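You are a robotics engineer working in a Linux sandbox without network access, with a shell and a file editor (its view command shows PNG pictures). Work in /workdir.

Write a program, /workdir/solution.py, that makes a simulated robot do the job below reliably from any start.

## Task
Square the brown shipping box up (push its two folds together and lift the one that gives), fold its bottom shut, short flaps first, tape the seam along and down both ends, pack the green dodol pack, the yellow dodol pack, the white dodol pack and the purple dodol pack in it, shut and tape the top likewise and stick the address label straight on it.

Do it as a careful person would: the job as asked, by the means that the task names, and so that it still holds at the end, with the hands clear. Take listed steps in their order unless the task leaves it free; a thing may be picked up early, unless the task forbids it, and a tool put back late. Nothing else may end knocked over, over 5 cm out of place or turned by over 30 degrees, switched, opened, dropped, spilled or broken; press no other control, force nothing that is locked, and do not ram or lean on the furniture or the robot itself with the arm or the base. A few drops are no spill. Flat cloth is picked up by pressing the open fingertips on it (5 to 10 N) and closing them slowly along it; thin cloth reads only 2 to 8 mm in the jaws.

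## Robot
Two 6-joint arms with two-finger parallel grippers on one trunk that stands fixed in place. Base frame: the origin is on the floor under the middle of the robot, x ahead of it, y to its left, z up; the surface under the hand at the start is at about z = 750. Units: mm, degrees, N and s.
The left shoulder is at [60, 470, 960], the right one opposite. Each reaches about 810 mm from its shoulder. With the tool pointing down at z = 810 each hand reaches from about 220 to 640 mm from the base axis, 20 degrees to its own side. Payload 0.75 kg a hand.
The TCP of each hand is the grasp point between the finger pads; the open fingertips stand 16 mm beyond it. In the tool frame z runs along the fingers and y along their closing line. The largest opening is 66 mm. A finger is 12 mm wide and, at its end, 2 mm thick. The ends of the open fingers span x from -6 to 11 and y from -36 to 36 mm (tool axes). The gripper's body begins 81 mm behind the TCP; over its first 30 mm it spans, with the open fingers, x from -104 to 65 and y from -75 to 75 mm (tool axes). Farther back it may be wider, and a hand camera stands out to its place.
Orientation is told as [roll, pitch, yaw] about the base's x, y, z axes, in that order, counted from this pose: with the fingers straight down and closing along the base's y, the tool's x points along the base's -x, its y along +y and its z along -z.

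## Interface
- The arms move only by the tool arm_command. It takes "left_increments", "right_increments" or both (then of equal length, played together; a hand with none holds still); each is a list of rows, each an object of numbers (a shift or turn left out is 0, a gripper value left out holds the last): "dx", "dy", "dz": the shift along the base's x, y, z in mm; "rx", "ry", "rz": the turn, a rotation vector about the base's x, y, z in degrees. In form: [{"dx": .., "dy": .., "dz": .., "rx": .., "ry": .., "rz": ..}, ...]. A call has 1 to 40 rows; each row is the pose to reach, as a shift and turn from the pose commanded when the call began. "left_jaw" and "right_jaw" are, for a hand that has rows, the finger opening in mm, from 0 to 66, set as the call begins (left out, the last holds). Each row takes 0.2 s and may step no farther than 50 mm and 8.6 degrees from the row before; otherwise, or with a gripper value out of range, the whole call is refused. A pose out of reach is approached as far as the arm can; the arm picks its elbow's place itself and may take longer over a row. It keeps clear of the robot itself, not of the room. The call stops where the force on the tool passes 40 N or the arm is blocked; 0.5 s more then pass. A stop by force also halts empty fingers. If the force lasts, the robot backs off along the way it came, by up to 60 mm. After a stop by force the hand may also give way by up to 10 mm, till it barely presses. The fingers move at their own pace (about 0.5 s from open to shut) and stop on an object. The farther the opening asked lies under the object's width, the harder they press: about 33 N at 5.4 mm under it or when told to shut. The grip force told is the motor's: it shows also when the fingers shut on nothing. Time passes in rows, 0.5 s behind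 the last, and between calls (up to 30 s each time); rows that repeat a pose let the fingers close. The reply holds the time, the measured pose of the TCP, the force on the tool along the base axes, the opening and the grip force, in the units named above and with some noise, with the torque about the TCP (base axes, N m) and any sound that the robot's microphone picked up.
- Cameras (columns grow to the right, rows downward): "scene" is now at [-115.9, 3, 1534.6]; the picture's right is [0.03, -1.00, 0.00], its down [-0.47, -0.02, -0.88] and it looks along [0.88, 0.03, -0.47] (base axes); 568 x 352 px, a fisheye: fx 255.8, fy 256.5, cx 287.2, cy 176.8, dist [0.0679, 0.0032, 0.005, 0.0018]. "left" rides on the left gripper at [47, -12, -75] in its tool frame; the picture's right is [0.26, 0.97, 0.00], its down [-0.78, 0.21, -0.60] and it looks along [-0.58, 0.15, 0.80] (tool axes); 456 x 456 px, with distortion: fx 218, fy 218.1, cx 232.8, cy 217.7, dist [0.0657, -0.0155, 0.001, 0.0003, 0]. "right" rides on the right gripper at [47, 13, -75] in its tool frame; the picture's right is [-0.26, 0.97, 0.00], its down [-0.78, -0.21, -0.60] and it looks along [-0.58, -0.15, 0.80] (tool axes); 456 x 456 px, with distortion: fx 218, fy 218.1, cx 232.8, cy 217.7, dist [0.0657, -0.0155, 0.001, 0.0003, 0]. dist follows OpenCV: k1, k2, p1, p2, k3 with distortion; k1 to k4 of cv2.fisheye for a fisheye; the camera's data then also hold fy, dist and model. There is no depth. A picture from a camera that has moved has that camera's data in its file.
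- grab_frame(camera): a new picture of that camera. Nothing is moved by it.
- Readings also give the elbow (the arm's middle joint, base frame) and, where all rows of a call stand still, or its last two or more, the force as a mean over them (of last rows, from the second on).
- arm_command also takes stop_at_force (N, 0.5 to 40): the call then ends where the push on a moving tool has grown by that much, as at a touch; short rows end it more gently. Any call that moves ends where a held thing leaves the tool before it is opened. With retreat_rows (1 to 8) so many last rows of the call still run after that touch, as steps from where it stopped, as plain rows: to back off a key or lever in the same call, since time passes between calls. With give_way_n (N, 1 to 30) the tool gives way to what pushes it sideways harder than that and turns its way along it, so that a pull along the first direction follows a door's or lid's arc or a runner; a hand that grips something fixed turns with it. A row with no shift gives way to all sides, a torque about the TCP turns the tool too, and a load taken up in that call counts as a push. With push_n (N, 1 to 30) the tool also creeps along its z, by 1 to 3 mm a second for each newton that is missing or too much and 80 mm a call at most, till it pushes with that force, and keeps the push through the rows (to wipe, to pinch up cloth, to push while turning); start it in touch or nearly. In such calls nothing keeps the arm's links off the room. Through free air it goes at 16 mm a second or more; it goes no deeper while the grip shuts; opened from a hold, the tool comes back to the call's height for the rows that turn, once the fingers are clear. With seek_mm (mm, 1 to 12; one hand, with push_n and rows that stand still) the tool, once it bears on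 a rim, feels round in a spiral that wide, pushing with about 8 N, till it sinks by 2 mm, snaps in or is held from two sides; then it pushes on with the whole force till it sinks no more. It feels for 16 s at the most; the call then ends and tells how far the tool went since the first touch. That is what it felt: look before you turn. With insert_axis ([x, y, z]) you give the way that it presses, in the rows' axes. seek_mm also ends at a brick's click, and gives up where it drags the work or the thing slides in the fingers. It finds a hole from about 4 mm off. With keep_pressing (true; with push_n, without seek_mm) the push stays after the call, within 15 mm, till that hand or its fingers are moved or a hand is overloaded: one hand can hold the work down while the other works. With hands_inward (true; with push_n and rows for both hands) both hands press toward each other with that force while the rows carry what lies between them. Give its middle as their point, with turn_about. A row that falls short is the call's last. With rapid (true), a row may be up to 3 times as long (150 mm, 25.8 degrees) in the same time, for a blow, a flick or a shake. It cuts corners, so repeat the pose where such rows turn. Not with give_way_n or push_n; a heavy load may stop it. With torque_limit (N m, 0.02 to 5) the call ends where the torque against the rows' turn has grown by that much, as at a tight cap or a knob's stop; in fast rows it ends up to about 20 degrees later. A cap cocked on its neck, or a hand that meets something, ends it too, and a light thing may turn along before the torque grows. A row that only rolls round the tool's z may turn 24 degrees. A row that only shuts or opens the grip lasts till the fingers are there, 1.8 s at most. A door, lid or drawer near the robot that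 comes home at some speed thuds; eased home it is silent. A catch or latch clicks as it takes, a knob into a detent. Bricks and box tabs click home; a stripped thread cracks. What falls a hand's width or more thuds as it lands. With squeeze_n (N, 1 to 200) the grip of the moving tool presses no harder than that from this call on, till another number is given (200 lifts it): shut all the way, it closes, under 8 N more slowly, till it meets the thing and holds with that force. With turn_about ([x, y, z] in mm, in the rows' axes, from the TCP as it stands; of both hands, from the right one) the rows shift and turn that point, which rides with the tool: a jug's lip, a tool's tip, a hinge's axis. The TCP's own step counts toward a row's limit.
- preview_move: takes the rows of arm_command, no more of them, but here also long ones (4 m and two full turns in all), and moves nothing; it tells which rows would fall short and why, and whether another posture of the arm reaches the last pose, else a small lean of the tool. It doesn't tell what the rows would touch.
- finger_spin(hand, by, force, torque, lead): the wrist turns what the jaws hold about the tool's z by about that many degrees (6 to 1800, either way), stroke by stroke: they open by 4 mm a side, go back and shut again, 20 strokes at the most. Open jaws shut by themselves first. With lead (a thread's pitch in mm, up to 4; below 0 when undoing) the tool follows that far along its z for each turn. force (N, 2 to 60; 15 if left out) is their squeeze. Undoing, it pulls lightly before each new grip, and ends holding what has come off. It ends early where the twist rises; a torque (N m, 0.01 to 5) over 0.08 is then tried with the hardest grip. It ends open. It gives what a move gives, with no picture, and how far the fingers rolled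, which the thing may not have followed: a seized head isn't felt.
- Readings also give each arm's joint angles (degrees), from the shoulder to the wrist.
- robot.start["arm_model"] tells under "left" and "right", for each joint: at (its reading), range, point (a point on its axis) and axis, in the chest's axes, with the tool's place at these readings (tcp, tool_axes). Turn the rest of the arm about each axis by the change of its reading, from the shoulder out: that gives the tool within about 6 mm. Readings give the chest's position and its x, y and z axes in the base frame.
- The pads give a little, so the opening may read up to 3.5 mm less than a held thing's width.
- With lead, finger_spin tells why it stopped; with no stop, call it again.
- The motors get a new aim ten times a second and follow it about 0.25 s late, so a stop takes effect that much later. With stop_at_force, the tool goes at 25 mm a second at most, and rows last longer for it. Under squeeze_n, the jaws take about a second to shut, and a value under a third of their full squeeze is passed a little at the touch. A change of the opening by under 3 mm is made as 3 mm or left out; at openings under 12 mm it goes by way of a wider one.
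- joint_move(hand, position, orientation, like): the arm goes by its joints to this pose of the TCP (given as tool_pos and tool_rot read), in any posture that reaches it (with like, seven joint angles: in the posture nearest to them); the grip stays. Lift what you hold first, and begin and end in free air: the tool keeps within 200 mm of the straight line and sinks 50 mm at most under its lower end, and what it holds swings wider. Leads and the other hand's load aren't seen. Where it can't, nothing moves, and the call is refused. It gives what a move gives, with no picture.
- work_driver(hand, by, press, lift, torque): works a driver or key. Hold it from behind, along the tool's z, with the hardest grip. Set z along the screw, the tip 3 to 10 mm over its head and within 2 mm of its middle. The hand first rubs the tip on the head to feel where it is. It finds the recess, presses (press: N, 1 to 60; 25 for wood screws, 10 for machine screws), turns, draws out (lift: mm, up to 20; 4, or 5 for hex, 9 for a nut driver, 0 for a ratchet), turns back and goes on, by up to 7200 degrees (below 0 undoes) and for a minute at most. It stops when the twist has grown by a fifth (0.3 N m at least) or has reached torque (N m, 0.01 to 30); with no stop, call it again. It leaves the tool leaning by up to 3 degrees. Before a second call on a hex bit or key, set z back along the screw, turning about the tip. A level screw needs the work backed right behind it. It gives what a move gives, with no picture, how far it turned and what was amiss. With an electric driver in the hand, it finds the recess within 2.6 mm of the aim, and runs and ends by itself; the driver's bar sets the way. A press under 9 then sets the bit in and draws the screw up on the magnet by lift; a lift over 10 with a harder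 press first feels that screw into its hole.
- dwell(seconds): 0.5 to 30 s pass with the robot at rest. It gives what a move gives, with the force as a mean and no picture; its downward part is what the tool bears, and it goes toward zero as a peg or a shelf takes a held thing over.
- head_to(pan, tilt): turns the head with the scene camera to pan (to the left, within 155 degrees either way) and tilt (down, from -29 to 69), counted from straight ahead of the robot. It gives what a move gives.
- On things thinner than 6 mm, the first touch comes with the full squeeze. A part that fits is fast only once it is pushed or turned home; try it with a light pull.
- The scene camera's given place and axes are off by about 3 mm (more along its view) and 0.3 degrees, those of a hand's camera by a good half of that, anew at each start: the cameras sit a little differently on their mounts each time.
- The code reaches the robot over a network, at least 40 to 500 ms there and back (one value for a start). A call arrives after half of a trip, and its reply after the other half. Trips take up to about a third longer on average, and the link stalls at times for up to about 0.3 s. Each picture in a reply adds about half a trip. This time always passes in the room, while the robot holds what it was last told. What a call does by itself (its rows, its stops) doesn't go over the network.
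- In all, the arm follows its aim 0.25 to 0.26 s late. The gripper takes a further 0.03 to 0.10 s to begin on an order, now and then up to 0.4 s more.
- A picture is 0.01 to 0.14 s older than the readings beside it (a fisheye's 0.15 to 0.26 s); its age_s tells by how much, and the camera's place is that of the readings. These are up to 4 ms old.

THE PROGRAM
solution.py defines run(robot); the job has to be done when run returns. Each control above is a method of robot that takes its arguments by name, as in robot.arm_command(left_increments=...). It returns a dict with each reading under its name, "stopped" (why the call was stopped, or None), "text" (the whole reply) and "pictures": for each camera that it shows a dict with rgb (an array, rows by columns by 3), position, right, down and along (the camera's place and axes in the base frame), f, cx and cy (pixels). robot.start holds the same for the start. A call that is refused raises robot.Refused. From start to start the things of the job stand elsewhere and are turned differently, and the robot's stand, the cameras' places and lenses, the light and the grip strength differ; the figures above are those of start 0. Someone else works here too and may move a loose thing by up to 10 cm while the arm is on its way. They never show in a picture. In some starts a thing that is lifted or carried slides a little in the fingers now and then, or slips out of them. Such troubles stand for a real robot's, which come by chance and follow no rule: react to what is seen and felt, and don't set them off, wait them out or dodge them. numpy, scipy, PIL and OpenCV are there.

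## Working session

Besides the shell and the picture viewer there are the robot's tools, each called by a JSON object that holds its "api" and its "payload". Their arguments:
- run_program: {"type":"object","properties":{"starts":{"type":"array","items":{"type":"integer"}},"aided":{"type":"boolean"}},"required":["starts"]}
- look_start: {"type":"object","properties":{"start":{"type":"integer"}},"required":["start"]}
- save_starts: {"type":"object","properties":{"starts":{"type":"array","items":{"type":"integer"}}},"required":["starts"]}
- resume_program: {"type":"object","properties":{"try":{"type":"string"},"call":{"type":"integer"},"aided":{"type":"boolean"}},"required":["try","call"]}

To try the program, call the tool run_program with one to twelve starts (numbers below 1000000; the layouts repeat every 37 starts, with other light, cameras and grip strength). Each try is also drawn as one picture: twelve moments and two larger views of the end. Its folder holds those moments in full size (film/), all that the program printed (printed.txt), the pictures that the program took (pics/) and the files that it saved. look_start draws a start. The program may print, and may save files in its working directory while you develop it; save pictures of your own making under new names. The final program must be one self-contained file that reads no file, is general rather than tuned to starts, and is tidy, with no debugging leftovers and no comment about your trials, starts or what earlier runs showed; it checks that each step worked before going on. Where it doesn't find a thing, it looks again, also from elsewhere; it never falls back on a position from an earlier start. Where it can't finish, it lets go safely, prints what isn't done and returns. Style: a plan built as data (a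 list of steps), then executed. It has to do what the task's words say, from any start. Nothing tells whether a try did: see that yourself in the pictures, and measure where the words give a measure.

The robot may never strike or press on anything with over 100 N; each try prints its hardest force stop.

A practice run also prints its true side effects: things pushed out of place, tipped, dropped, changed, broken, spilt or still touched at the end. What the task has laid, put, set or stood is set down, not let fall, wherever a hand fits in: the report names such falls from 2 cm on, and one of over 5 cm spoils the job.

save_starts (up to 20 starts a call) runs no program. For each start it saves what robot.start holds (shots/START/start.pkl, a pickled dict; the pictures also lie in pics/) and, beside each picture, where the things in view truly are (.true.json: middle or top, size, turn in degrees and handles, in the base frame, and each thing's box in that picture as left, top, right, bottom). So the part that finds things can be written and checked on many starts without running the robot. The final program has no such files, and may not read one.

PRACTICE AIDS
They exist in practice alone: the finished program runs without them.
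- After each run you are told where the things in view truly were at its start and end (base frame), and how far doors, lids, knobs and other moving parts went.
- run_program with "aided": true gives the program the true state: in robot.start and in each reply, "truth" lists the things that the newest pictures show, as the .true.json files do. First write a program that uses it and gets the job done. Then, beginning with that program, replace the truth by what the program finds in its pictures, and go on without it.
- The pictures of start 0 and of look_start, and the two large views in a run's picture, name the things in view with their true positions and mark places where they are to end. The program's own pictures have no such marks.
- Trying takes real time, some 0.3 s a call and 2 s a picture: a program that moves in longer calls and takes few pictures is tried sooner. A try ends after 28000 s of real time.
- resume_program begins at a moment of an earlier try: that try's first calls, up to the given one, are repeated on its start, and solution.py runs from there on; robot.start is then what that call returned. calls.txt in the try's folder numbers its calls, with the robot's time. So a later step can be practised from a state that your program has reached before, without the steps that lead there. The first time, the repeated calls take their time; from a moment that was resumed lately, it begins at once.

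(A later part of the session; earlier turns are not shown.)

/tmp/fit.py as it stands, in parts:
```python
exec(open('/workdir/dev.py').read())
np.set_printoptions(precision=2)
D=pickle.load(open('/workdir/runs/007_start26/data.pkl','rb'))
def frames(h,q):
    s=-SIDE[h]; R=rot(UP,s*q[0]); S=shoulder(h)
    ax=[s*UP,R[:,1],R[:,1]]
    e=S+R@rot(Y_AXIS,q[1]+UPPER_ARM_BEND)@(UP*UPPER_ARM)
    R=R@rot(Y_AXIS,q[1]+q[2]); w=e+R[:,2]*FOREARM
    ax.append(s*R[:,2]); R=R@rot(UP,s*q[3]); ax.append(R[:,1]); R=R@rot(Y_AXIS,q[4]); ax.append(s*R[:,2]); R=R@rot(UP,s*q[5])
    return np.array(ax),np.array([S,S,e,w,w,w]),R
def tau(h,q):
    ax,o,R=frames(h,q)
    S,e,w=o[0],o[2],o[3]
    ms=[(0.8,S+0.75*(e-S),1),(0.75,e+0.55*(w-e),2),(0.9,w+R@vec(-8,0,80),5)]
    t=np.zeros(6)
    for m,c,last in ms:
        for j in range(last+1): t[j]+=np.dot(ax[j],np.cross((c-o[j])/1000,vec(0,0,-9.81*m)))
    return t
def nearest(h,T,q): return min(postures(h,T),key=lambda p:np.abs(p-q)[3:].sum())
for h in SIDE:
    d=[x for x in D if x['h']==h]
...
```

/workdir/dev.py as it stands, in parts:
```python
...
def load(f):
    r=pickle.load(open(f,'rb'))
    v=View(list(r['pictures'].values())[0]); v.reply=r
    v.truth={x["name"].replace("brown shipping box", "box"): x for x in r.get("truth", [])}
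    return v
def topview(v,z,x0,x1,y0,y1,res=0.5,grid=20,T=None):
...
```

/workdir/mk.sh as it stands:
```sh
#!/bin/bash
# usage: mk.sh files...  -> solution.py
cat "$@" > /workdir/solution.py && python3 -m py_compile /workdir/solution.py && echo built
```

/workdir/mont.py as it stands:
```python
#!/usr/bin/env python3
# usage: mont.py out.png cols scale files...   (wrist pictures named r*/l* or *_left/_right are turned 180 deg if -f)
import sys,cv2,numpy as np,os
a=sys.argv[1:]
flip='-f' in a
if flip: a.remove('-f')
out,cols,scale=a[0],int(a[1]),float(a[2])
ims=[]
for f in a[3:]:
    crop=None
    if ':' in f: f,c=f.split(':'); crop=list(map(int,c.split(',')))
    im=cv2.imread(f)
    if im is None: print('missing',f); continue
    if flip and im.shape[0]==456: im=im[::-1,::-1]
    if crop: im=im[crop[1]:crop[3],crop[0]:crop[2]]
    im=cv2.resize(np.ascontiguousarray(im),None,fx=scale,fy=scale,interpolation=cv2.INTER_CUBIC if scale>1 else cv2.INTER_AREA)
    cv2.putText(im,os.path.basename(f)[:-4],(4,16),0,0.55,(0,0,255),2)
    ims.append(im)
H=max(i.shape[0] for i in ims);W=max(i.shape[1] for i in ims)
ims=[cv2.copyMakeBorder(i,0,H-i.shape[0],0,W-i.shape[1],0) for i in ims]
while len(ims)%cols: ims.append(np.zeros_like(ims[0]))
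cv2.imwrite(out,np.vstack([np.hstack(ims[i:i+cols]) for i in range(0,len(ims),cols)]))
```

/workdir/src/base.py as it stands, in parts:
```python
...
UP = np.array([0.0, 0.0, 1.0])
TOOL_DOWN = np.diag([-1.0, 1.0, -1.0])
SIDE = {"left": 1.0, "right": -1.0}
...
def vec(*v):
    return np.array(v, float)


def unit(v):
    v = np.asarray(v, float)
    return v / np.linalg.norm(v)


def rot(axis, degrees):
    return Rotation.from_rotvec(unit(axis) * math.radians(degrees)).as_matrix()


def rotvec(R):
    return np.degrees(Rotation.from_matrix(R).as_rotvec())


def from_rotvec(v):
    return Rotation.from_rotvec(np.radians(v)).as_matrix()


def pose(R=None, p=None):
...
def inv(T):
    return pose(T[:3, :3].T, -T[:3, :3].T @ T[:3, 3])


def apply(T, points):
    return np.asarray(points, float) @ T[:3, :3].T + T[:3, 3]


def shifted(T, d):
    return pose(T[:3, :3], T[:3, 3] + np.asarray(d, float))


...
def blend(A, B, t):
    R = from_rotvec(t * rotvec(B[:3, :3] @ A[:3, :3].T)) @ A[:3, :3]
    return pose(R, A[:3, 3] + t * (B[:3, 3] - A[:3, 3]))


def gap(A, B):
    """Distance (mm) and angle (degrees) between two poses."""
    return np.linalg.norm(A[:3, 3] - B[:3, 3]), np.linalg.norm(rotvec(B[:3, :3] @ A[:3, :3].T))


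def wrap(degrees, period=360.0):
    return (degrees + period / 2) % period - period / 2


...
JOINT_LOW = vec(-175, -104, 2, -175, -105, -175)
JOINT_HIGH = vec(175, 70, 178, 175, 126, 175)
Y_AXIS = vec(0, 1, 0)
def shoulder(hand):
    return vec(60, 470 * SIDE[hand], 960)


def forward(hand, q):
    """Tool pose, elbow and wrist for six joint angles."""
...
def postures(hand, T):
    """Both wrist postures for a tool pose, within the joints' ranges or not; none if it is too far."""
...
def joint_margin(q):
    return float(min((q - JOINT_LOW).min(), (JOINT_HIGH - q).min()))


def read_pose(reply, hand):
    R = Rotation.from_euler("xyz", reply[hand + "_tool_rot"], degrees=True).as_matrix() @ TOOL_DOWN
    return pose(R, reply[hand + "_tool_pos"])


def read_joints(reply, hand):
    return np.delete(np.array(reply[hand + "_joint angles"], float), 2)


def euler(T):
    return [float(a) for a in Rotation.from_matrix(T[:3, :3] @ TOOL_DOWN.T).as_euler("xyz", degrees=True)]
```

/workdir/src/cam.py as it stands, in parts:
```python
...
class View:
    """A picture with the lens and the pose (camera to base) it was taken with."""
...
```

```bash
cd /workdir; sed -i 's/    r=pickle.load(open(f,.rb.))$/    r=pickle.load(open(f,"rb")); r=dict(r.get("readings",{}),**r)/' dev.py; python3 /tmp/cal.py runs/007_start26 440 -97 -90 v | sed 's/  */ /g' | awk 'NR%2==0'; python3 -c "
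import pickle; r=pickle.load(open('/workdir/runs/007_start26/r00.pkl','rb')); print(r.keys(), r['text'][:300])"; cp /tmp/cal.py exp/cal.py
```

```text
l01 [ 47. 33. 67. 13. 53. -102.] dp [-0.1 2.8 5.6] dr [-1.3 1. 1.5] 0.14 123 2.5
l03 [ 74. 52. 38. -39. 66. -143.] dp [-2.5 1. 4.7] dr [-1.7 1.3 1.4] 0.11 174 1.1
l05 [ 54. 27. 92. 7. 18. -102.] dp [1. 3.5 4.2] dr [-1.5 1.4 1.6] 0.10 109 1.9
l07 [ 67. 54. 33. -26. 72. -61.] dp [-3.7 0.9 4.4] dr [-1.3 1. 1.7] 0.07 86 2.8
l09 [ 71. 16. 95. -47. 30. -134.] dp [-1.2 1.2 4.9] dr [-1.6 1.5 1.7] 0.10 229 1.2
l11 [ 89. 48. 48. -60. 69. -131.] dp [-3.1 1.8 3.7] dr [-1.7 1.5 1.3] 0.11 131 3.0
l13 [ 63. 30. 100. -140. 14. -57.] dp [1.1 2. 5.8] dr [-1.9 1.3 1.7] 0.14 148 1.5
l15 [ 78. 29. 96. -88. 39. -67.] dp [-0.9 2.9 4.5] dr [-1.8 1.3 1.7] 0.09 143 1.2
l17 [ 75. 24. 113. -122. 33. -58.] dp [0. 2. 4.7] dr [-1.9 1.3 1.7] 0.12 169 1.4
l19 [ 66. 30. 78. -32. 36. -113.] dp [-0.9 1.7 5.8] dr [-1.4 1.3 1.8] 0.10 129 1.6
l21 [ 42. 52. 35. 22. 76. -104.] dp [-0.3 3.3 5.9] dr [-1. 0.9 1.3] 0.16 122 1.9
l23 [ 53. 40. 56. 4. 53. -128.] dp [-0.5 1.2 5.7] dr [-1.3 1.2 1.7] 0.22 161 2.5
r01 [ 29. 10. 82. 15. 73. 129.] dp [-1. -0.2 -0.4] dr [ 2.6 0.4 -0.4] 0.09 123 3.3
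r03 [-1. 21. 82. 43. 98. 29.] dp [3.2 0.5 1.6] dr [ 2.4 -1. -1.2] 0.10 196 2.3
r05 [ 31. 9. 84. 12. 70. 142.] dp [-1.2 -0.5 -0.3] dr [ 2.6 0.5 -0.4] 0.08 123 3.1
r07 [ 25. 40. 36. 23. 105. 117.] dp [-2.7 -1.1 1.1] dr [ 2.7 -0. 0.2] 0.12 180 2.1
r09 [ 20. -5. 121. 44. 52. 38.] dp [ 3.7 -0.3 1.3] dr [ 2. -0.3 -1.6] 0.08 171 1.5
r11 [16. 4. 96. 31. 84. 26.] dp [2.9 1.5 1.4] dr [ 2.6 -0.2 -0.8] 0.11 183 2.3
r13 [ 27. 33. 60. 5. 102. -72.] dp [-1. 4. -2.2] dr [ 2.7 0.3 -0.3] 0.05 107 2.5
r15 [ 37. 36. 54. 0. 102. -24.] dp [-1.5 1.6 -2.5] dr [ 2.6 0.6 -0.1] 0.09 105 2.7
r17 [ 50. 15. 78. -21. 80. -109.] dp [-2.4 -0.3 -4.6] dr [2.4 1.5 0.1] 0.11 111 2.6
r19 [ 41. -11. 126. -12. 41. -101.] dp [-1.1 2.6 -1.8] dr [ 2. 0.8 -0.9] 0.12 131 1.5
r21 [ 40. 2. 93. -8. 78. -65.] dp [-0.9 4.2 -2.6] dr [ 2.3 1.1 -0.1] 0.10 135 3.0
r23 [ 45. 43. 40. -14. 114. -58.] dp [-0.6 1.2 -4.2] dr [2.4 1.4 0.4] 0.07 92 3.0
r25 [ 41. 32. 56. -14. 91. -120.] dp [-2.6 0.7 -4.2] dr [2.5 1. 0.1] 0.10 117 2.4
r27 [ 88. -3. 125. -62. 67. -111.] dp [-2.1 -5.1 -8.6] dr [ 0.1 2.2 -0.9] 0.15 146 2.0
r29 [ 61. 2. 107. -44. 62. -108.] dp [-4.3 -2.3 -7.7] dr [ 1.5 1.6 -0.4] 0.12 159 2.7
dict_keys(['stopped', 'text', 'taken', 'truth', 'pictures', 'readings']) taken
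```

```bash
cd /workdir; cat > exp/cal2.py <<'EOF'
exec(open('/workdir/dev.py').read())
src=open('/tmp/fit.py').read(); exec(src[src.index('def frames'):src.index('for h in SIDE')])
np.set_printoptions(precision=2)
D=pickle.load(open(sys.argv[1]+'/cal.pkl','rb'))
for h in SIDE:
    d=[x for x in D if x['h']==h and x['sd'].max()<3.1]
    for x in d: x['qq']=nearest(h,x['Tr'],x['q']); x['tau']=tau(h,x['qq'])
    for name,mask in (('off',[1]*6+[0]*18),('off+base',[1]*6+[0]*12+[1]*6),('off+cam',[1]*6+[0]*6+[1]*6+[0]*6),('off+grav',[1]*12+[0]*12),('off+grav+cam',[1]*18+[0]*6),('all',[1]*24)):
        mask=np.array(mask)
        def res(p,raw=False):
            p=p*mask; out=[]
            for x in d:
                T=forward(h,x['qq']+p[:6]+p[6:12]*x['tau'])[0]@pose(from_rotvec(p[12:15]),p[15:18])
                T=pose(from_rotvec(p[18:21])@T[:3,:3],from_rotvec(p[18:21])@(T[:3,3]-shoulder(h))+shoulder(h)+p[21:24])
                out.append(np.r_[T[:3,3]-x['Tt'][:3,3],rotvec(T[:3,:3]@x['Tt'][:3,:3].T)*(1 if raw else 5)])
            return np.array(out) if raw else np.r_[np.concatenate(out),p*0.1]
        f=least_squares(res,np.zeros(24),loss='soft_l1')
        print(h,len(d),name,f.x[mask>0],'rms',np.sqrt((res(f.x,True)**2).mean(0)))
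EOF
cp /tmp/fit.py exp/fit_lag.py; sed -i 's#/tmp/fit.py#/workdir/exp/fit_lag.py#' exp/cal2.py; python3 exp/cal2.py runs/007_start26| sed 's/  */ /g'
```

```text
left 22 off [-0.15 -0.71 0.21 0.93 0.17 1.61] rms [1.61 1.27 0.69 0.1 0.11 0.09]
left 22 off+base [-0.19 -0.02 -0.77 0.89 0.16 1.32 0.08 0.27 0.19 -4.3 2.39 2.63] rms [1.06 0.96 0.58 0.1 0.07 0.08]
left 22 off+cam [-0.13 0.14 -0.58 1.04 0.21 0.79 -0.02 0.12 -0.79 1.38 -1.18 -4.83] rms [0.48 0.58 0.46 0.1 0.12 0.1 ]
left 22 off+grav [-0.14 -0.95 0.11 0.83 0.16 1.65 -0. 0.02 0.04 0.6 -0.1 -0.31] rms [1.4 1.11 0.65 0.14 0.08 0.09]
left 22 off+grav+cam [-0.12 0.19 -0.67 0.97 0.21 0.81 -0. -0.01 0.05 0.19 -0.21 1.38 -0.02 0.1 -0.82 1.41 -1.12 -4.62] rms [0.48 0.58 0.43 0.11 0.1 0.09]
left 22 all [-0.15 -0.32 -0.42 0.99 0.29 0.68 0. 0. -0.06 -0.09 -0.03 0.2 -0.02 0.06 -0.68 1.61 -0.78 -5.05 0.23 0.28 0.15 -1.84 -0.48 -2.22] rms [0.35 0.57 0.29 0.07 0.07 0.07]
right 27 off [-0.7 -0.26 0.62 2.45 -1.1 -0.68] rms [1.51 2.13 1. 0.22 0.2 0.18]
right 27 off+base [-0.34 -0.19 -0.05 2.28 -0.68 -0.68 0.14 0.17 -0.34 -1.98 -1.61 -3.46] rms [1.03 1.51 0.52 0.11 0.14 0.06]
right 27 off+cam [-0.75 -0.7 0.62 2.43 -0.74 -0.36 0.05 -0.01 -0.37 -2.02 -1.46 3.62] rms [1.12 1.13 1.02 0.15 0.16 0.08]
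right 27 off+grav [-0.71 -0.39 -0.51 2.45 -1.12 -0.7 -0. 0.01 0.32 0.38 -0.16 0.89] rms [1.46 2.05 0.82 0.22 0.24 0.17]
right 27 off+grav+cam [-0.76 -1.07 0.45 2.43 -0.74 -0.38 0. 0.04 0.06 0.21 0.42 1.19 0.05 0.01 -0.38 -2. -1.57 3.81] rms [1.12 1.07 0.58 0.15 0.18 0.08]
right 27 all [-0.36 -0.06 0.32 2.21 -0.7 -0.36 -0. -0.01 -0.1 -0.09 0.14 0.96 0.02 -0.03 -0.36 -1.98 -1.12 3.86 0.21 0.19 -0.36 -2.89 -1.85 0.75] rms [0.77 0.59 0.35 0.1 0.14 0.04]
```

```bash
cd /workdir; cat > /tmp/t.py <<'EOF'
exec(open('/workdir/dev.py').read())
R='/workdir/runs/007_start26/'
dl={'left':vec(-0.13,0.14,-0.58,1.04,0.21,0.79),'right':vec(-0.75,-0.7,0.62,2.43,-0.74,-0.73)}
M=pose(from_rotvec((-0.02,0.12,-0.79)),(1.38,-1.18,-4.83))
def tt(r,h):
    T=read_pose(r,h); q=min(postures(h,T),key=lambda p:np.abs(p-read_joints(r,h)).sum()); return T,forward(h,q+dl[h])[0]
ims=[]
for f,pl in (('g3','xz'),('g0','xz'),('g4','yz'),('g1','yz')):
    v=load(R+f+'.pkl'); v.rgb=(255*(v.rgb/255.)**0.6).astype(np.uint8)
    Tr,Tt=tt(v.reply,'left'); v.T=Tt@M@inv(Tr)@v.T
    G=tt(v.reply,'right')[1]
    A=pose(np.column_stack([(0,0,-1),(1,0,0),(0,-1,0)]) if pl=='xz' else np.column_stack([(0,0,-1),(0,1,0),(1,0,0)]))
    ims.append(topview(v,0,-30,260,-110,110,0.48,20,G@A))
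cv2.imwrite('/workdir/v/a.png',np.hstack(ims))
EOF
python3 /tmp/t.py
```

```text
(no output)
```

View /workdir/v/a.png

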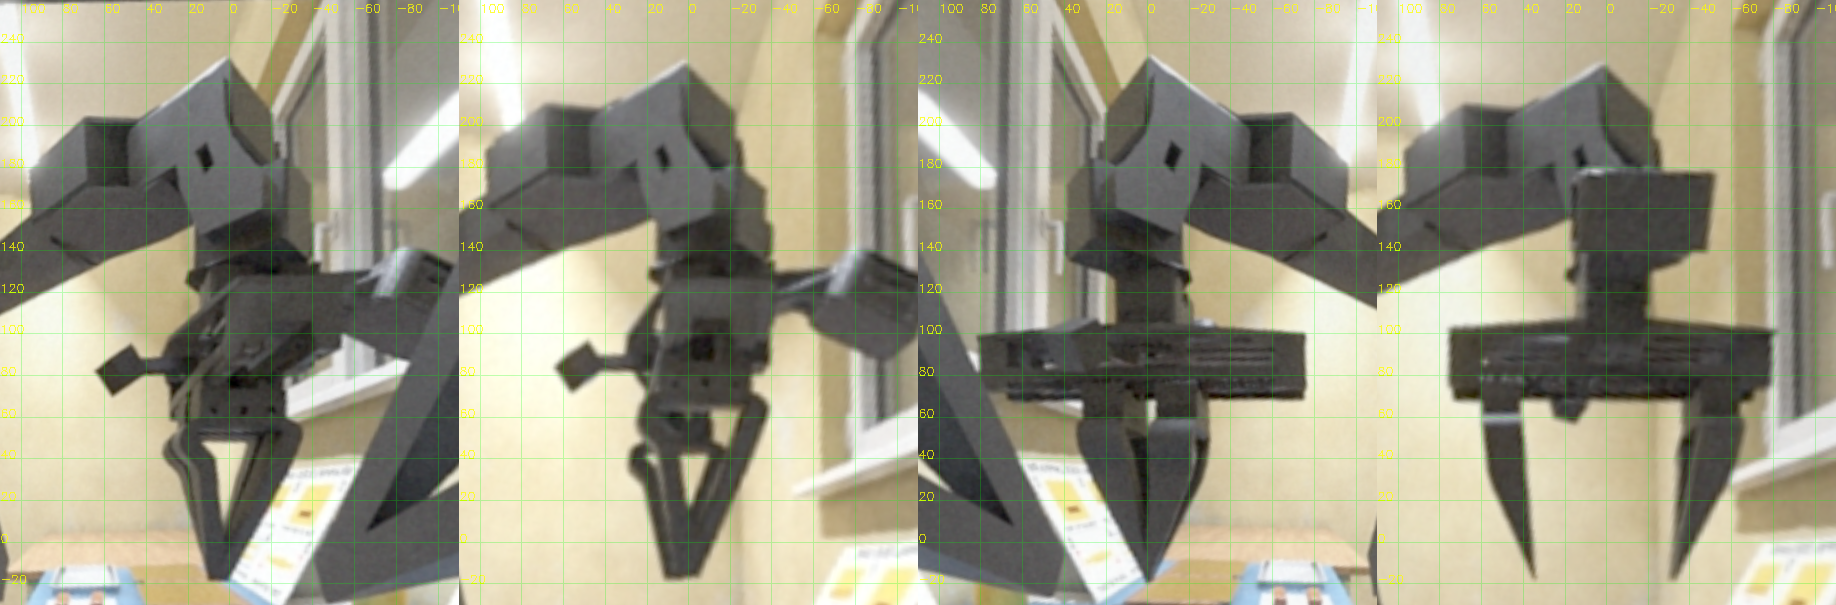

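```bash
cd /workdir
cat > src/arms.py <<'EOF'

# ---------------------------------------------------------------- moving soft arms accurately

SAG = vec(0, 0.19, 0.10, 0.7, 0.4, 0)
FRICTION = vec(0.19, 0.62, 0.25, 0.24, 0.33, 0.30)
FRICTION_PER_LOAD = vec(0, 0.07, 0.11, 0, 0, 0)
HOME_POSTURE = vec(0, 0, 90, 0, 90, 0)
ROW_KEYS = ("dx", "dy", "dz", "rx", "ry", "rz")


class Failed(Exception):
    """A step did not work."""


def gravity_torques(hand, q, load):
    """What each joint bears, in N m; `load` is a held mass (kg) and its middle in the tool's frame."""
    T, elbow, wrist = forward(hand, q)
    s, base = -SIDE[hand], shoulder(hand)
    pitch = rot(UP, s * q[0])[:, 1]
    forearm = unit(wrist - elbow)
    axes = np.array([UP, pitch, pitch, s * forearm, rot(forearm, s * q[3]) @ pitch, s * T[:3, 2]])
    origins = np.array([base, base, elbow, wrist, wrist, wrist])
    torques = np.zeros(6)
    for mass, middle, joints in ((0.8, base + 0.75 * (elbow - base), 2), (0.75, elbow + 0.55 * (wrist - elbow), 3),
                                 (0.9, apply(T, (-8, 0, -120)), 6), (load[0], apply(T, load[1]), 6)):
        moments = np.cross((middle - origins[:joints]) / 1000, -9.81 * mass * UP)
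        torques[:joints] += (axes[:joints] * moments).sum(1)
    return torques


def nearest_posture(hand, T, like):
    found = postures(hand, T)
    return min(found, key=lambda q: np.abs(wrap(q - like))[3:].sum()) if found else None


def in_range(q, margin=3.0):
    return q is not None and joint_margin(q) > margin and q[2] > 24


class Arm:
    """One arm: its calibration, what it was last told and the joint angles it truly has."""

    def __init__(self, hand, reply):
        self.hand = hand
        self.offsets = np.zeros(6)
        self.mount = np.eye(4)
        self.load = (0.0, np.zeros(3))
        self.lean = np.zeros(6)
        self.bias = np.zeros(6)
        self.read(reply)
        self.told, self.aim_q = self.read_T, self.q

    def read(self, reply):
        self.read_T = read_pose(reply, self.hand)
        joints = read_joints(reply, self.hand)
        solved = nearest_posture(self.hand, self.read_T, joints)
        self.read_q = solved if solved is not None and np.abs(solved - joints).max() < 1.5 else joints
        self.opening = reply[self.hand + "_gripper_width"]
        self.force = np.array(reply[self.hand + "_wrist_force"])

    @property
    def q(self):
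        return self.read_q + self.offsets

    @property
    def T(self):
        return forward(self.hand, self.q)[0]

    @property
    def aim(self):
        return forward(self.hand, self.aim_q)[0]

    def solve(self, poses):
        """Joint angles along a path, or None where the arm cannot follow it."""
        path, q = [], self.aim_q
        for T in poses:
            nxt = nearest_posture(self.hand, T, q)
            if not in_range(nxt, 1.5) or np.abs(nxt - q).max() > 70:
                return None
            path.append(nxt)
            q = nxt
        return path

    def order(self, q):
        """The pose to tell the robot so that the joints come to rest at q, sag and friction allowed for."""
        self.lean = np.clip(self.lean + 2.5 * (q - self.aim_q), -1, 1)
        self.aim_q = q
        return self.told_for(q)

    def told_for(self, q):
        torques = gravity_torques(self.hand, q, self.load)
        told = q - self.offsets - SAG * torques + self.lean * (FRICTION + FRICTION_PER_LOAD * np.abs(torques)) + self.bias
        told = np.clip(told, JOINT_LOW + 0.5, JOINT_HIGH - 0.5)
        told[2] = max(told[2], 19.0)
        return forward(self.hand, told)[0]


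def spaced(starts, paths, step, turn):
    """The paths of one or two hands cut into rows that keep in step with each other."""
    rows, at = {h: [] for h in paths}, dict(starts)
    for i in range(max(map(len, paths.values()))):
        to = {h: p[min(i, len(p) - 1)] for h, p in paths.items()}
        n = max(1, math.ceil(max(max(np.divide(gap(at[h], to[h]), (step, turn))) for h in paths)))
        for h in paths:
            rows[h] += [blend(at[h], to[h], (k + 1) / n) for k in range(n)]
        at = to
    return rows


class Body:
    """Both arms and the cameras, in true coordinates."""

    def __init__(self, robot):
        self.robot = robot
        self.reply = robot.start
        self.arms = {h: Arm(h, robot.start) for h in SIDE}
        self.scene_fix = np.eye(4)

    def __getitem__(self, hand):
        return self.arms[hand]

    def call(self, name, **arguments):
        self.reply = getattr(self.robot, name)(**arguments)
        for arm in self.arms.values():
            arm.read(self.reply)
        return self.reply["stopped"]

    def send(self, told, jaws=None, **options):
        """Plays told poses; after a stop, takes the place where the arms are as their aim."""
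        rows = spaced({h: self[h].told for h in told}, told, 48, 8.3)
        for k in range(0, len(next(iter(rows.values()))), 40):
            arguments = dict(options)
            for hand, poses in rows.items():
                A = self[hand].told
                arguments[hand + "_increments"] = [
                    dict(zip(ROW_KEYS, map(float, np.r_[B[:3, 3] - A[:3, 3], rotvec(B[:3, :3] @ A[:3, :3].T)])))
                    for B in poses[k:k + 40]]
                self[hand].told = poses[k:k + 40][-1]
                if jaws and hand in jaws:
                    arguments[hand + "_jaw"] = float(jaws[hand])
            stopped = self.call("arm_command", **arguments)
            if stopped:
                print("stopped:", stopped)
                for hand in rows:
                    self.swing(hand, self[hand].T, self[hand].q)
                return stopped
        return None

    def go(self, paths, jaws=None, step=36.0, turn=7.0, hold=0, **options):
        """Moves one or both hands along straight lines through the given poses."""
        rows = spaced({h: self[h].aim for h in paths}, paths, step, turn)
        solved = {h: self[h].solve(poses) for h, poses in rows.items()}
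        for hand, path in solved.items():
            if path is None:
                raise Failed(f"the {hand} hand cannot follow a path to {paths[hand][-1][:3, 3].round()}")
        told = {h: [self[h].order(q) for q in path + path[-1:] * hold] for h, path in solved.items()}
        return self.send(told, jaws, **options)

    def move(self, hand, *poses, jaw=None, **options):
        return self.go({hand: list(poses)}, None if jaw is None else {hand: jaw}, **options)

    def grip(self, hand, opening, **options):
        return self.send({hand: [self[hand].told] * 2}, {hand: opening}, **options)

    def swing(self, hand, T, like=HOME_POSTURE):
        """Goes by the joints; this also makes the told pose known exactly."""
        arm = self[hand]
        q = nearest_posture(hand, T, like)
        arm.lean, arm.aim_q = np.clip(q - arm.q, -1, 1), q
        arm.told = arm.told_for(q)
        return self.call("joint_move", hand=hand, position=[float(x) for x in arm.told[:3, 3]],
                         orientation=euler(arm.told), like=[float(x) for x in np.insert(q, 2, 0)])

    def settle(self, *hands, within=1.5, tries=4):
        """Takes out what error remains in free air."""
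        for _ in range(tries):
            told = {}
            for hand in hands:
                arm = self[hand]
                distance, angle = gap(arm.T, arm.aim)
                if distance > within or angle > 0.5 * within:
                    error = arm.aim_q - arm.q
                    error[np.abs(error) < 0.06] = 0
                    back = error * arm.lean < 0
                    arm.bias = np.clip(arm.bias + np.where(back, 0.6, 1.0) * error, -4, 4)
                    arm.lean = np.clip(arm.lean + 4.0 * error, -1, 1)
                    told[hand] = [arm.told_for(arm.aim_q)]
            if not told:
                return
            self.send(told)

    def look(self, camera):
        reply = self.robot.grab_frame(camera=camera)
        view = View(reply["pictures"][camera])
        if camera in SIDE:
            arm = self[camera]
            view.in_tool, view.read_q = inv(arm.read_T) @ view.T, arm.read_q
            view.T = arm.T @ arm.mount @ view.in_tool
        else:
            view.T = self.scene_fix @ view.T
        view.reply = reply
        return view

EOF
cat > src/debug.py <<'EOF'
import pickle, json, os
np.set_printoptions(precision=1, suppress=True, linewidth=200)
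KNOWN = {26: {"left": vec(-.13, .14, -.58, 1.04, .21, 1.6), "right": vec(-.75, -.7, .62, 2.43, -.74, -.73)}}

def truth(r):
    return {x["name"].replace("brown shipping box", "box"): x for x in r.get("truth", [])}

def snap(b, cam, name=None):
    v = b.look(cam)
    if name:
        with open(name + ".pkl", "wb") as f:
            pickle.dump(dict(v.reply, readings={k: x for k, x in b.reply.items() if k not in ("pictures", "truth")}, camT=v.T, tools={h: b[h].T for h in SIDE}), f)
        cv2.imwrite(name + ".png", v.rgb[:, :, ::-1])
    return v

def show(b, tag, *hands):
    for h in hands or SIDE:
        a = b[h]
        print(tag, h[0], "t%.0f" % b.reply["time_s"], a.T[:3, 3], "e", a.T[:3, 3] - a.aim[:3, 3], "%.1f" % gap(a.T, a.aim)[1], "F", a.force.round(), "w", a.opening)

def down(p, yaw=0, tilt=0, az=None):
    """tool down, turned by yaw, leaning so that it points toward azimuth az"""
    az = yaw if az is None else az
    return pose(rot(rot(UP, az) @ vec(0, -1, 0), tilt) @ rot(UP, yaw) @ TOOL_DOWN if tilt else rot(UP, yaw) @ TOOL_DOWN, p)

def boxtruth(r, tag=""):
    t = truth(r)
    s = tag
    if "box" in t: s += " box %s yaw %s tilt %s" % (t["box"]["centre"], t["box"]["yaw"], t["box"]["tilt"])
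    for k, x in t.items():
        if k.startswith("box ") and "now" in x: s += " %s=%d" % ("".join(w[0] for w in k.split()[1:]), x["now"])
    print(s)

def begin(robot, start=26, sync=True):
    b = Body(robot)
    for h in SIDE:
        b[h].offsets = KNOWN[start][h]
        b[h].aim_q = b[h].q
        if sync: b.swing(h, b[h].T, b[h].q)
    return b
EOF
cat > exp/e4.py <<'EOF'

def run(robot):
    b = begin(robot)
    b.call("head_to", pan=-12, tilt=52)
    x0, yA, yB, yC = 440, 13, -207, -367
    L = lambda y, z: down((x0, y, z), -90, 35)
    Rr = lambda y, z, t=35: down((x0, y, z), 90, t)
    tipoff = lambda T: shifted(T, -16 * T[:3, 2])
    b.go({"left": [tipoff(L(yA + 20, 850))], "right": [tipoff(Rr(yC - 22, 850))]}); show(b, "a")
    b.go({"left": [tipoff(L(yA + 20, 780))], "right": [tipoff(Rr(yC - 22, 780))]}); show(b, "b")
    b.settle("left", "right"); show(b, "b2")
    snap(b, "left", "l0"); snap(b, "right", "r0")
    b.go({"left": [tipoff(L(yA + 18, 756))], "right": [tipoff(Rr(yC - 20, 756))]}, step=10); show(b, "c")
    b.settle("left", "right"); show(b, "c2")
    snap(b, "left", "l1"); snap(b, "right", "r1")
    b.go({"left": [tipoff(L(yA + 4, 756))], "right": [tipoff(Rr(yC + 2, 756))]}, step=5); show(b, "d")
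    boxtruth(snap(b, "scene", "s0").reply)
    snap(b, "left", "l2"); snap(b, "right", "r2")
    a0 = 2
    for k, a1 in enumerate((8, 16, 30, 60, 90, 100)):
        path = [tipoff(Rr(yB - 150 * math.cos(math.radians(a)), 751 + 150 * math.sin(math.radians(a)), 35 + a * 0.3)) for a in np.linspace(a0, a1, 5)[1:]]
        b.go({"right": path}, step=10); show(b, "e%d" % a1)
        boxtruth(snap(b, "scene", "s%d" % (k + 1)).reply)
        a0 = a1
    snap(b, "left", "l3"); snap(b, "right", "r3")
    b.go({"right": [shifted(b["right"].aim, (0, -120, 0))]}, step=10)
    boxtruth(snap(b, "scene", "s7").reply)
    b.call("dwell", seconds=10)
    boxtruth(snap(b, "scene", "s8").reply)
EOF
./mk.sh src/base.py src/cam.py src/arms.py src/debug.py exp/e4.py
```

```text
built
```

{"api": "run_program", "payload": {"starts": [26], "aided": true}}

```text
start 26: the program ran to its end; ended at 59 s after 41 calls; force stops 2, the hardest at 40 N; side effects: order right is still touched; picture: runs/008_start26/film.png
truly, at the start (base frame, mm): brown shipping box middle [440.0, -97.0, 752.0], turned -90.0 degrees; green dodol pack middle [346.0, 207.0, 768.0], turned -170.0 degrees; brown shipping box inside top [398.0, -97.0, 833.0], turned -90.0 degrees; yellow dodol pack middle [330.0, 98.0, 768.0], turned 0.0 degrees; white dodol pack middle [467.0, 196.0, 768.0], turned -100.0 degrees; purple dodol pack middle [448.0, 98.0, 768.0], turned 6.0 degrees; address label middle [563.0, 158.0, 825.0], turned -90.0 degrees; brown shipping box left bottom flap middle [355.0, -67.0, 758.0], turned to 0.0 degrees (shut 90.0, open 0.0); brown shipping box front bottom flap middle [351.0, -97.0, 752.0], turned to 0.0 degrees (shut 90.0, open 0.0); brown shipping box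 left wall middle [440.0, -67.0, 758.0], turned to 2.0 degrees (shut 90.0, open 0.0); brown shipping box back bottom flap middle [351.0, -257.0, 761.0], turned to 0.0 degrees (shut 90.0, open 0.0); brown shipping box back wall middle [440.0, -257.0, 761.0], turned to 178.0 degrees (shut 90.0, open 0.0); brown shipping box left top flap middle [525.0, -67.0, 758.0], turned to 0.0 degrees (shut 90.0, open 0.0); brown shipping box front top flap middle [529.0, -97.0, 752.0], turned to 0.0 degrees (shut 90.0, open 0.0); brown shipping box back top flap middle [529.0, -257.0, 761.0], turned to 0.0 degrees (shut 90.0, open 0.0); label feeder middle [601.0, 158.0, 787.0], turned -90.0 degrees
truly, at the end (base frame, mm): brown shipping box middle [442.0, -89.0, 770.0], turned -92.0 degrees; green dodol pack middle [346.0, 207.0, 768.0], turned -170.0 degrees; brown shipping box inside top [400.0, -74.0, 850.0], turned -92.0 degrees; yellow dodol pack middle [330.0, 98.0, 768.0], turned 0.0 degrees; white dodol pack middle [467.0, 196.0, 768.0], turned -100.0 degrees; purple dodol pack middle [448.0, 98.0, 768.0], turned 6.0 degrees; address label middle [563.0, 158.0, 825.0], turned -90.0 degrees; brown shipping box right wall middle [435.0, -257.0, 842.0], turned to 33.0 degrees (shut 90.0, open 0.0); brown shipping box left wall middle [444.0, -38.0, 809.0], turned to 33.0 degrees (shut 90.0, open 0.0); brown shipping box right top flap middle [520.0, -261.0, 842.0], turned to -0.0 degrees (shut 90.0, open 0.0); brown shipping box back wall middle [437.0, -206.0, 881.0], turned to 147.1 degrees (shut 90.0, open 0.0); brown shipping box left bottom flap middle [359.0, -34.0, 809.0], turned to 0.0 degrees (shut 90.0, open 0.0); brown shipping box right bottom flap middle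 [350.0, -253.0, 842.0], turned to -0.0 degrees (shut 90.0, open 0.0); brown shipping box left top flap middle [529.0, -41.0, 809.0], turned to 0.0 degrees (shut 90.0, open 0.0); brown shipping box back top flap middle [526.0, -210.0, 881.0], turned to 0.0 degrees (shut 90.0, open 0.0); brown shipping box back bottom flap middle [348.0, -202.0, 881.0], turned to 0.0 degrees (shut 90.0, open 0.0)
truly, parts that move: brown shipping box left bottom flap turns from 90 (shut) to 0 (open) degrees: 0 at the start, 0 to 0 on the way, 0 at the end; brown shipping box front bottom flap turns from 90 (shut) to 0 (open) degrees: 0 at the start, 0 to 0 on the way, 0 at the end; brown shipping box left wall turns from 90 (shut) to 0 (open) degrees: 2 at the start, 2 to 54.3 on the way, 33 at the end; brown shipping box back bottom flap turns from 90 (shut) to 0 (open) degrees: 0 at the start, 0 to 0 on the way, 0 at the end; brown shipping box back wall turns from 90 (shut) to 0 (open) degrees: 178 at the start, 125.8 to 178 on the way, 147.1 at the end; brown shipping box left top flap turns from 90 (shut) to 0 (open) degrees: 0 at the start, 0 to 0 on the way, 0 at the end; brown shipping box front top flap turns from 90 (shut) to 0 (open) degrees: 0 at the start, 0 to 0 on the way, 0 at the end; brown shipping box back top flap turns from 90 (shut) to 0 (open) degrees: 0 at the start, 0 to 0 on the way, 0 at the end
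 [ 8. -7. -3.] w 66.0
b2 r t13 [ 440.3 -397.8  793.6] e [0.3 0.4 0.4] 0.6 F [1. 1. 6.] w 66.0
c l t16 [442.7  40.8 772.7] e [2.7 0.6 3.6] 0.3 F [-8.  8.  4.] w 66.0
c r t16 [ 442.8 -394.3  779.7] e [ 2.8  1.9 10.6] 2.5 F [-10.   0.  21.] w 65.1
stopped: stopped in row 1 (right hand): the force on the tool passed its limit at 40 N (the readings are from after the stop); the commanded pose is now the measured one
c2 l t21 [439.3  38.6 768.5] e [-0.2  0.3 -0.2] 0.2 F [ 3. -2. -2.] w 66.0
c2 r t21 [ 448.2 -394.7  779.1] e [1.  0.3 0.1] 0.4 F [-7.  1. 21.] w 65.4
d l t24 [438.6  26.9 769.2] e [-1.4  0.8  0.1] 0.4 F [-12.  10.   5.] w 66.0
d r t24 [ 446.8 -372.4  772.8] e [6.8 1.8 3.7] 1.7 F [ 4.  2. 21.] w 66.0
 lw=2 rw=2 rtf=0 lbf=0 bw=178 ltf=0 rbf=0 btf=0 fbf=0 bbf=0
e8 l t27 [439.5  27.1 769.4] e [-0.5  1.   0.3] 0.3 F [-8. 10.  6.] w 66.0
e8 r t27 [ 436.5 -372.2  772.5] e [ -3.5  -7.  -12. ] 3.1 F [ 8. -5. -3.] w 66.0
 lw=2 rw=2 lbf=0 bw=178 rbf=0 ltf=0 rtf=0 fbf=0 bbf=0 ftf=0
e16 l t29 [440.   27.5 769.4] e [-0.   1.4  0.3] 0.2 F [-7. 10.  6.] w 66.0
e16 r t29 [ 431.4 -371.4  784.2] e [ -8.6 -10.  -20.4] 4.1 F [ 5. -6. -7.] w 66.0
 lw=2 rw=2 rbf=0 lbf=0 bw=178 ltf=0 rtf=0 bbf=0 fbf=0 ftf=0
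e30 l t32 [443.1  30.9 769.3] e [3.1 4.7 0.2] 0.2 F [-5. 12. 11.] w 66.0
e30 r t32 [ 434.  -364.6  816.2] e [ -6.  -16.6 -21.3] 4.1 F [  1. -13.  -4.] w 66.0
 lw=19 rw=19 lbf=0 ltf=0 rbf=0 bw=160 rtf=0 bbf=0 fbf=0 ftf=0
e60 l t35 [444.   32.9 768.7] e [ 4.   6.7 -0.4] 0.5 F [-5. 16. 10.] w 66.0
e60 r t35 [ 447.1 -308.3  891.7] e [  7.1 -13.5   1.1] 4.2 F [ -9. -16.  16.] w 66.0
 box [443.0, -89.0, 752.0] yaw -91.0 tilt 0 lw=54 rw=54 lbf=0 ltf=0 rtf=0 bw=125 rbf=0 fbf=0 btf=0
stopped: stopped in row 8 (right hand): the force on the tool passed its limit at 40 N (the readings are from after the stop); the commanded pose is now the measured one
e90 l t39 [441.4  30.4 768.8] e [ 1.4  4.3 -0.3] 0.8 F [-1. -2.  0.] w 66.0
e90 r t39 [ 446.5 -250.   891.1] e [ -0.4  -2.1 -13.2] 3.6 F [-1. -0.  4.] w 66.0
 rw=39 lw=39 rtf=0 bw=140 rbf=0 lbf=0 ltf=0 btf=0 bbf=0 fbf=0
e100 l t42 [444.6  33.2 768.9] e [ 4.6  7.  -0.2] 0.8 F [ 1. -1. -1.] w 66.0
e100 r t42 [ 439.9 -199.3  880.4] e [ -0.1  -3.8 -25.1] 4.8 F [-9. -4.  4.] w 66.0
 rw=33 lw=33 bw=147 rbf=0 rtf=0 lbf=0 ltf=0 bbf=0 btf=0 fbf=0
 box [442.0, -89.0, 769.0] yaw -93.0 tilt 9 rw=33 lw=33 rtf=0 bw=147 rbf=0 lbf=0 ltf=0 btf=0 bbf=0
 box [442.0, -89.0, 770.0] yaw -92.0 tilt 9 rw=33 lw=33 rtf=0 bw=147 lbf=0 rbf=0 ltf=0 btf=0 bbf=0
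```

```bash
cd /workdir; R=runs/008_start26; head -8 $R/printed.txt; C=:130,90,420,290; ./mont.py v/a.png 3 1.8 $R/s0.png$C $R/s3.png$C $R/s4.png$C $R/s5.png$C $R/s6.png$C $R/s8.png$C;  ./mont.py v/b.png 3 1 -f $R/r2.png $R/r3.png $R/l3.png
```

```text
a l t7 [441.3  42.1 865.5] e [ 1.3 -0.1  2.4] 0.5 F [-11.   8.   1.] w 66.0
a r t7 [ 439.9 -397.8  863.9] e [-0.1  0.4  0.8] 0.2 F [-9.  1.  1.] w 66.0
b l t9 [441.8  43.9 793.6] e [1.8 1.8 0.5] 0.3 F [ 4. -2.  2.] w 66.0
b r t9 [ 440.3 -398.8  794.4] e [ 0.3 -0.6  1.2] 0.4 F [ 4. -1.  5.] w 65.7
b2 l t13 [441.1  42.7 792.2] e [ 1.1  0.6 -0.9] 0.2 F [ 8. -7. -3.] w 66.0
b2 r t13 [ 440.3 -397.8  793.6] e [0.3 0.4 0.4] 0.6 F [1. 1. 6.] w 66.0
c l t16 [442.7  40.8 772.7] e [2.7 0.6 3.6] 0.3 F [-8.  8.  4.] w 66.0
c r t16 [ 442.8 -394.3  779.7] e [ 2.8  1.9 10.6] 2.5 F [-10.   0.  21.] w 65.1
```

View /workdir/v/a.png

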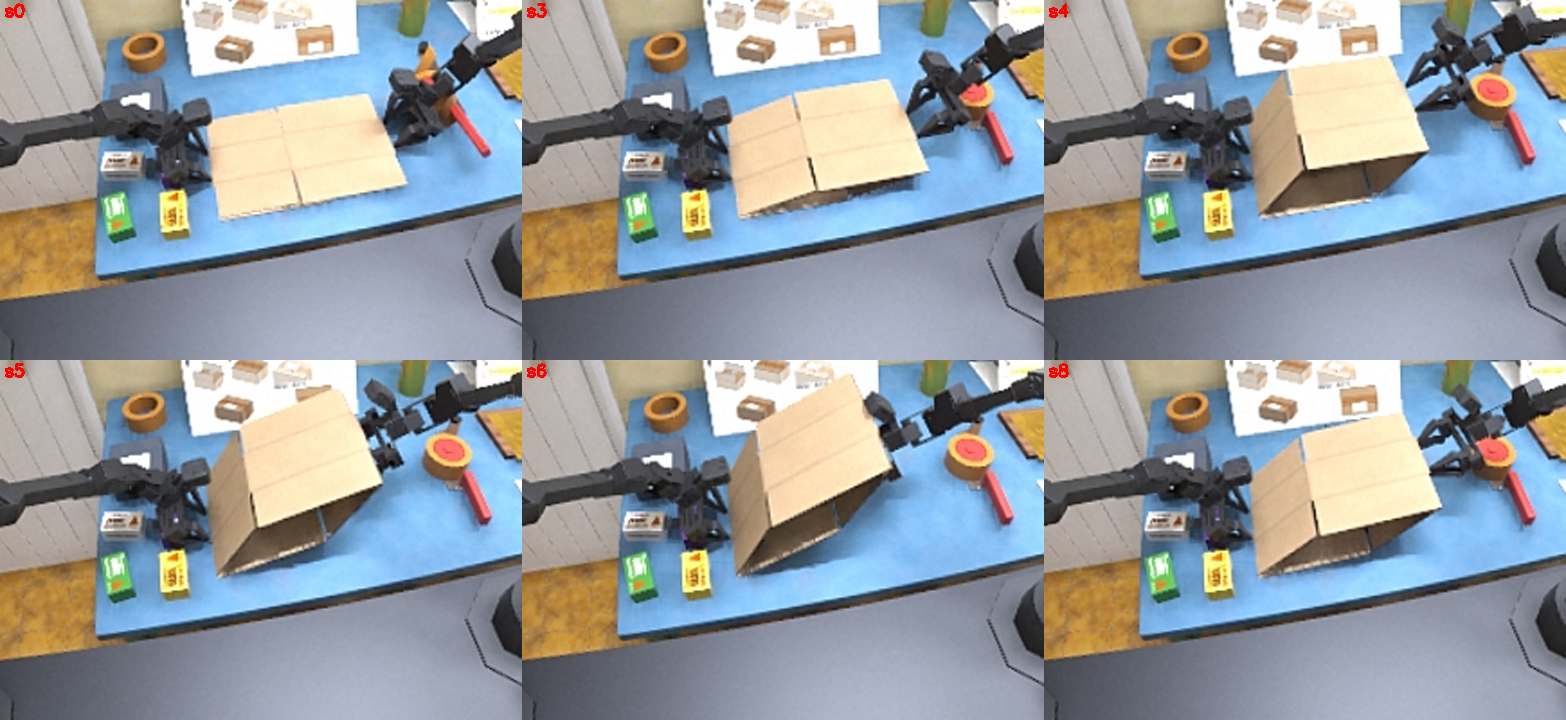

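```bash
cd /workdir; cat >> src/debug.py <<'EOF'

def guntruth(r, tag=""):
    t = truth(r)
    print(tag, [(k, {a: v for a, v in x.items() if a not in ("name", "box")}) for k, x in t.items() if "tape" in k])

def aim_cam(h, campos, target, up=UP, below=20):
    """tool pose whose camera stands at campos and sees target `below` degrees from the middle, away from the fingers"""
    Rc = Rotation.from_matrix(CAM_AXES[h]).as_matrix()
    z = unit(np.asarray(target, float) - campos)
    y = unit(up - z * np.dot(up, z))
    C = np.column_stack([np.cross(y, z), y, z]) @ rot(vec(1, 0, 0), -below)
    R = C @ Rc.T
    return pose(R, np.asarray(campos, float) - R @ CAM_AT[h])
CAM_AT = {"left": vec(47, -12, -75), "right": vec(47, 13, -75)}
CAM_AXES = {"left": np.array([[0.26, 0.97, 0.0], [-0.78, 0.21, -0.6], [-0.58, 0.15, 0.8]]).T, "right": np.array([[-0.26, 0.97, 0.0], [-0.78, -0.21, -0.6], [-0.58, -0.15, 0.8]]).T}
EOF
cat > exp/e5.py <<'EOF'

def run(robot):
    b = begin(robot)
    b.call("head_to", pan=-20, tilt=50)
    G = pose(rot(UP, 10), (459, -498, 779))
    for k, (c, t) in enumerate((((440, -500, 1020), (470, -500, 780)), ((540, -500, 950), (560, -500, 780)), ((380, -520, 950), (400, -520, 780)))):
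        b.move("right", aim_cam("right", vec(*c), t, vec(1, 0, 0), 25)); snap(b, "right", "g%d" % k)
    grasp = G @ down((-48, -18, -4), 0, 0)
    b.move("right", shifted(grasp, (0, 0, 80)), jaw=50); b.move("right", grasp, step=15); b.settle("right"); show(b, "g", "right")
    snap(b, "right", "r0")
    b.grip("right", 0); show(b, "shut", "right"); print(b.reply["right_finger_force"])
    guntruth(snap(b, "right", "r1").reply)
    b["right"].load = (0.4, vec(-60, 0, 0))
    b.move("right", shifted(grasp, (0, 0, 60)), step=10); show(b, "lift", "right")
    guntruth(snap(b, "scene", "s0").reply); snap(b, "right", "r2")
    H = inv(grasp) @ G      # gun in tool
    # gun hanging, roller down, travel toward -x
    def at(p, tilt=0):
        R = rot(Y_AXIS, -tilt) @ np.column_stack([(0, 0, -1), (1, 0, 0), (0, -1, 0)])
        return pose(R, vec(*p) - R @ vec(142, -47, 0)) @ inv(H)
    b.move("right", shifted(grasp, (0, 0, 200)), at((520, -260, 850)), turn=5); show(b, "hang", "right")
    b.settle("right"); show(b, "hang", "right")
    guntruth(snap(b, "scene", "s1").reply)
    b.move("left", aim_cam("left", vec(440, 60, 900), (470, -260, 880))); guntruth(snap(b, "left", "l0").reply)
    print(b["right"].T @ H, b["right"].bias, b.reply["right_torque"])
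EOF
./mk.sh src/base.py src/cam.py src/arms.py src/debug.py exp/e5.py
```

```text
built
```

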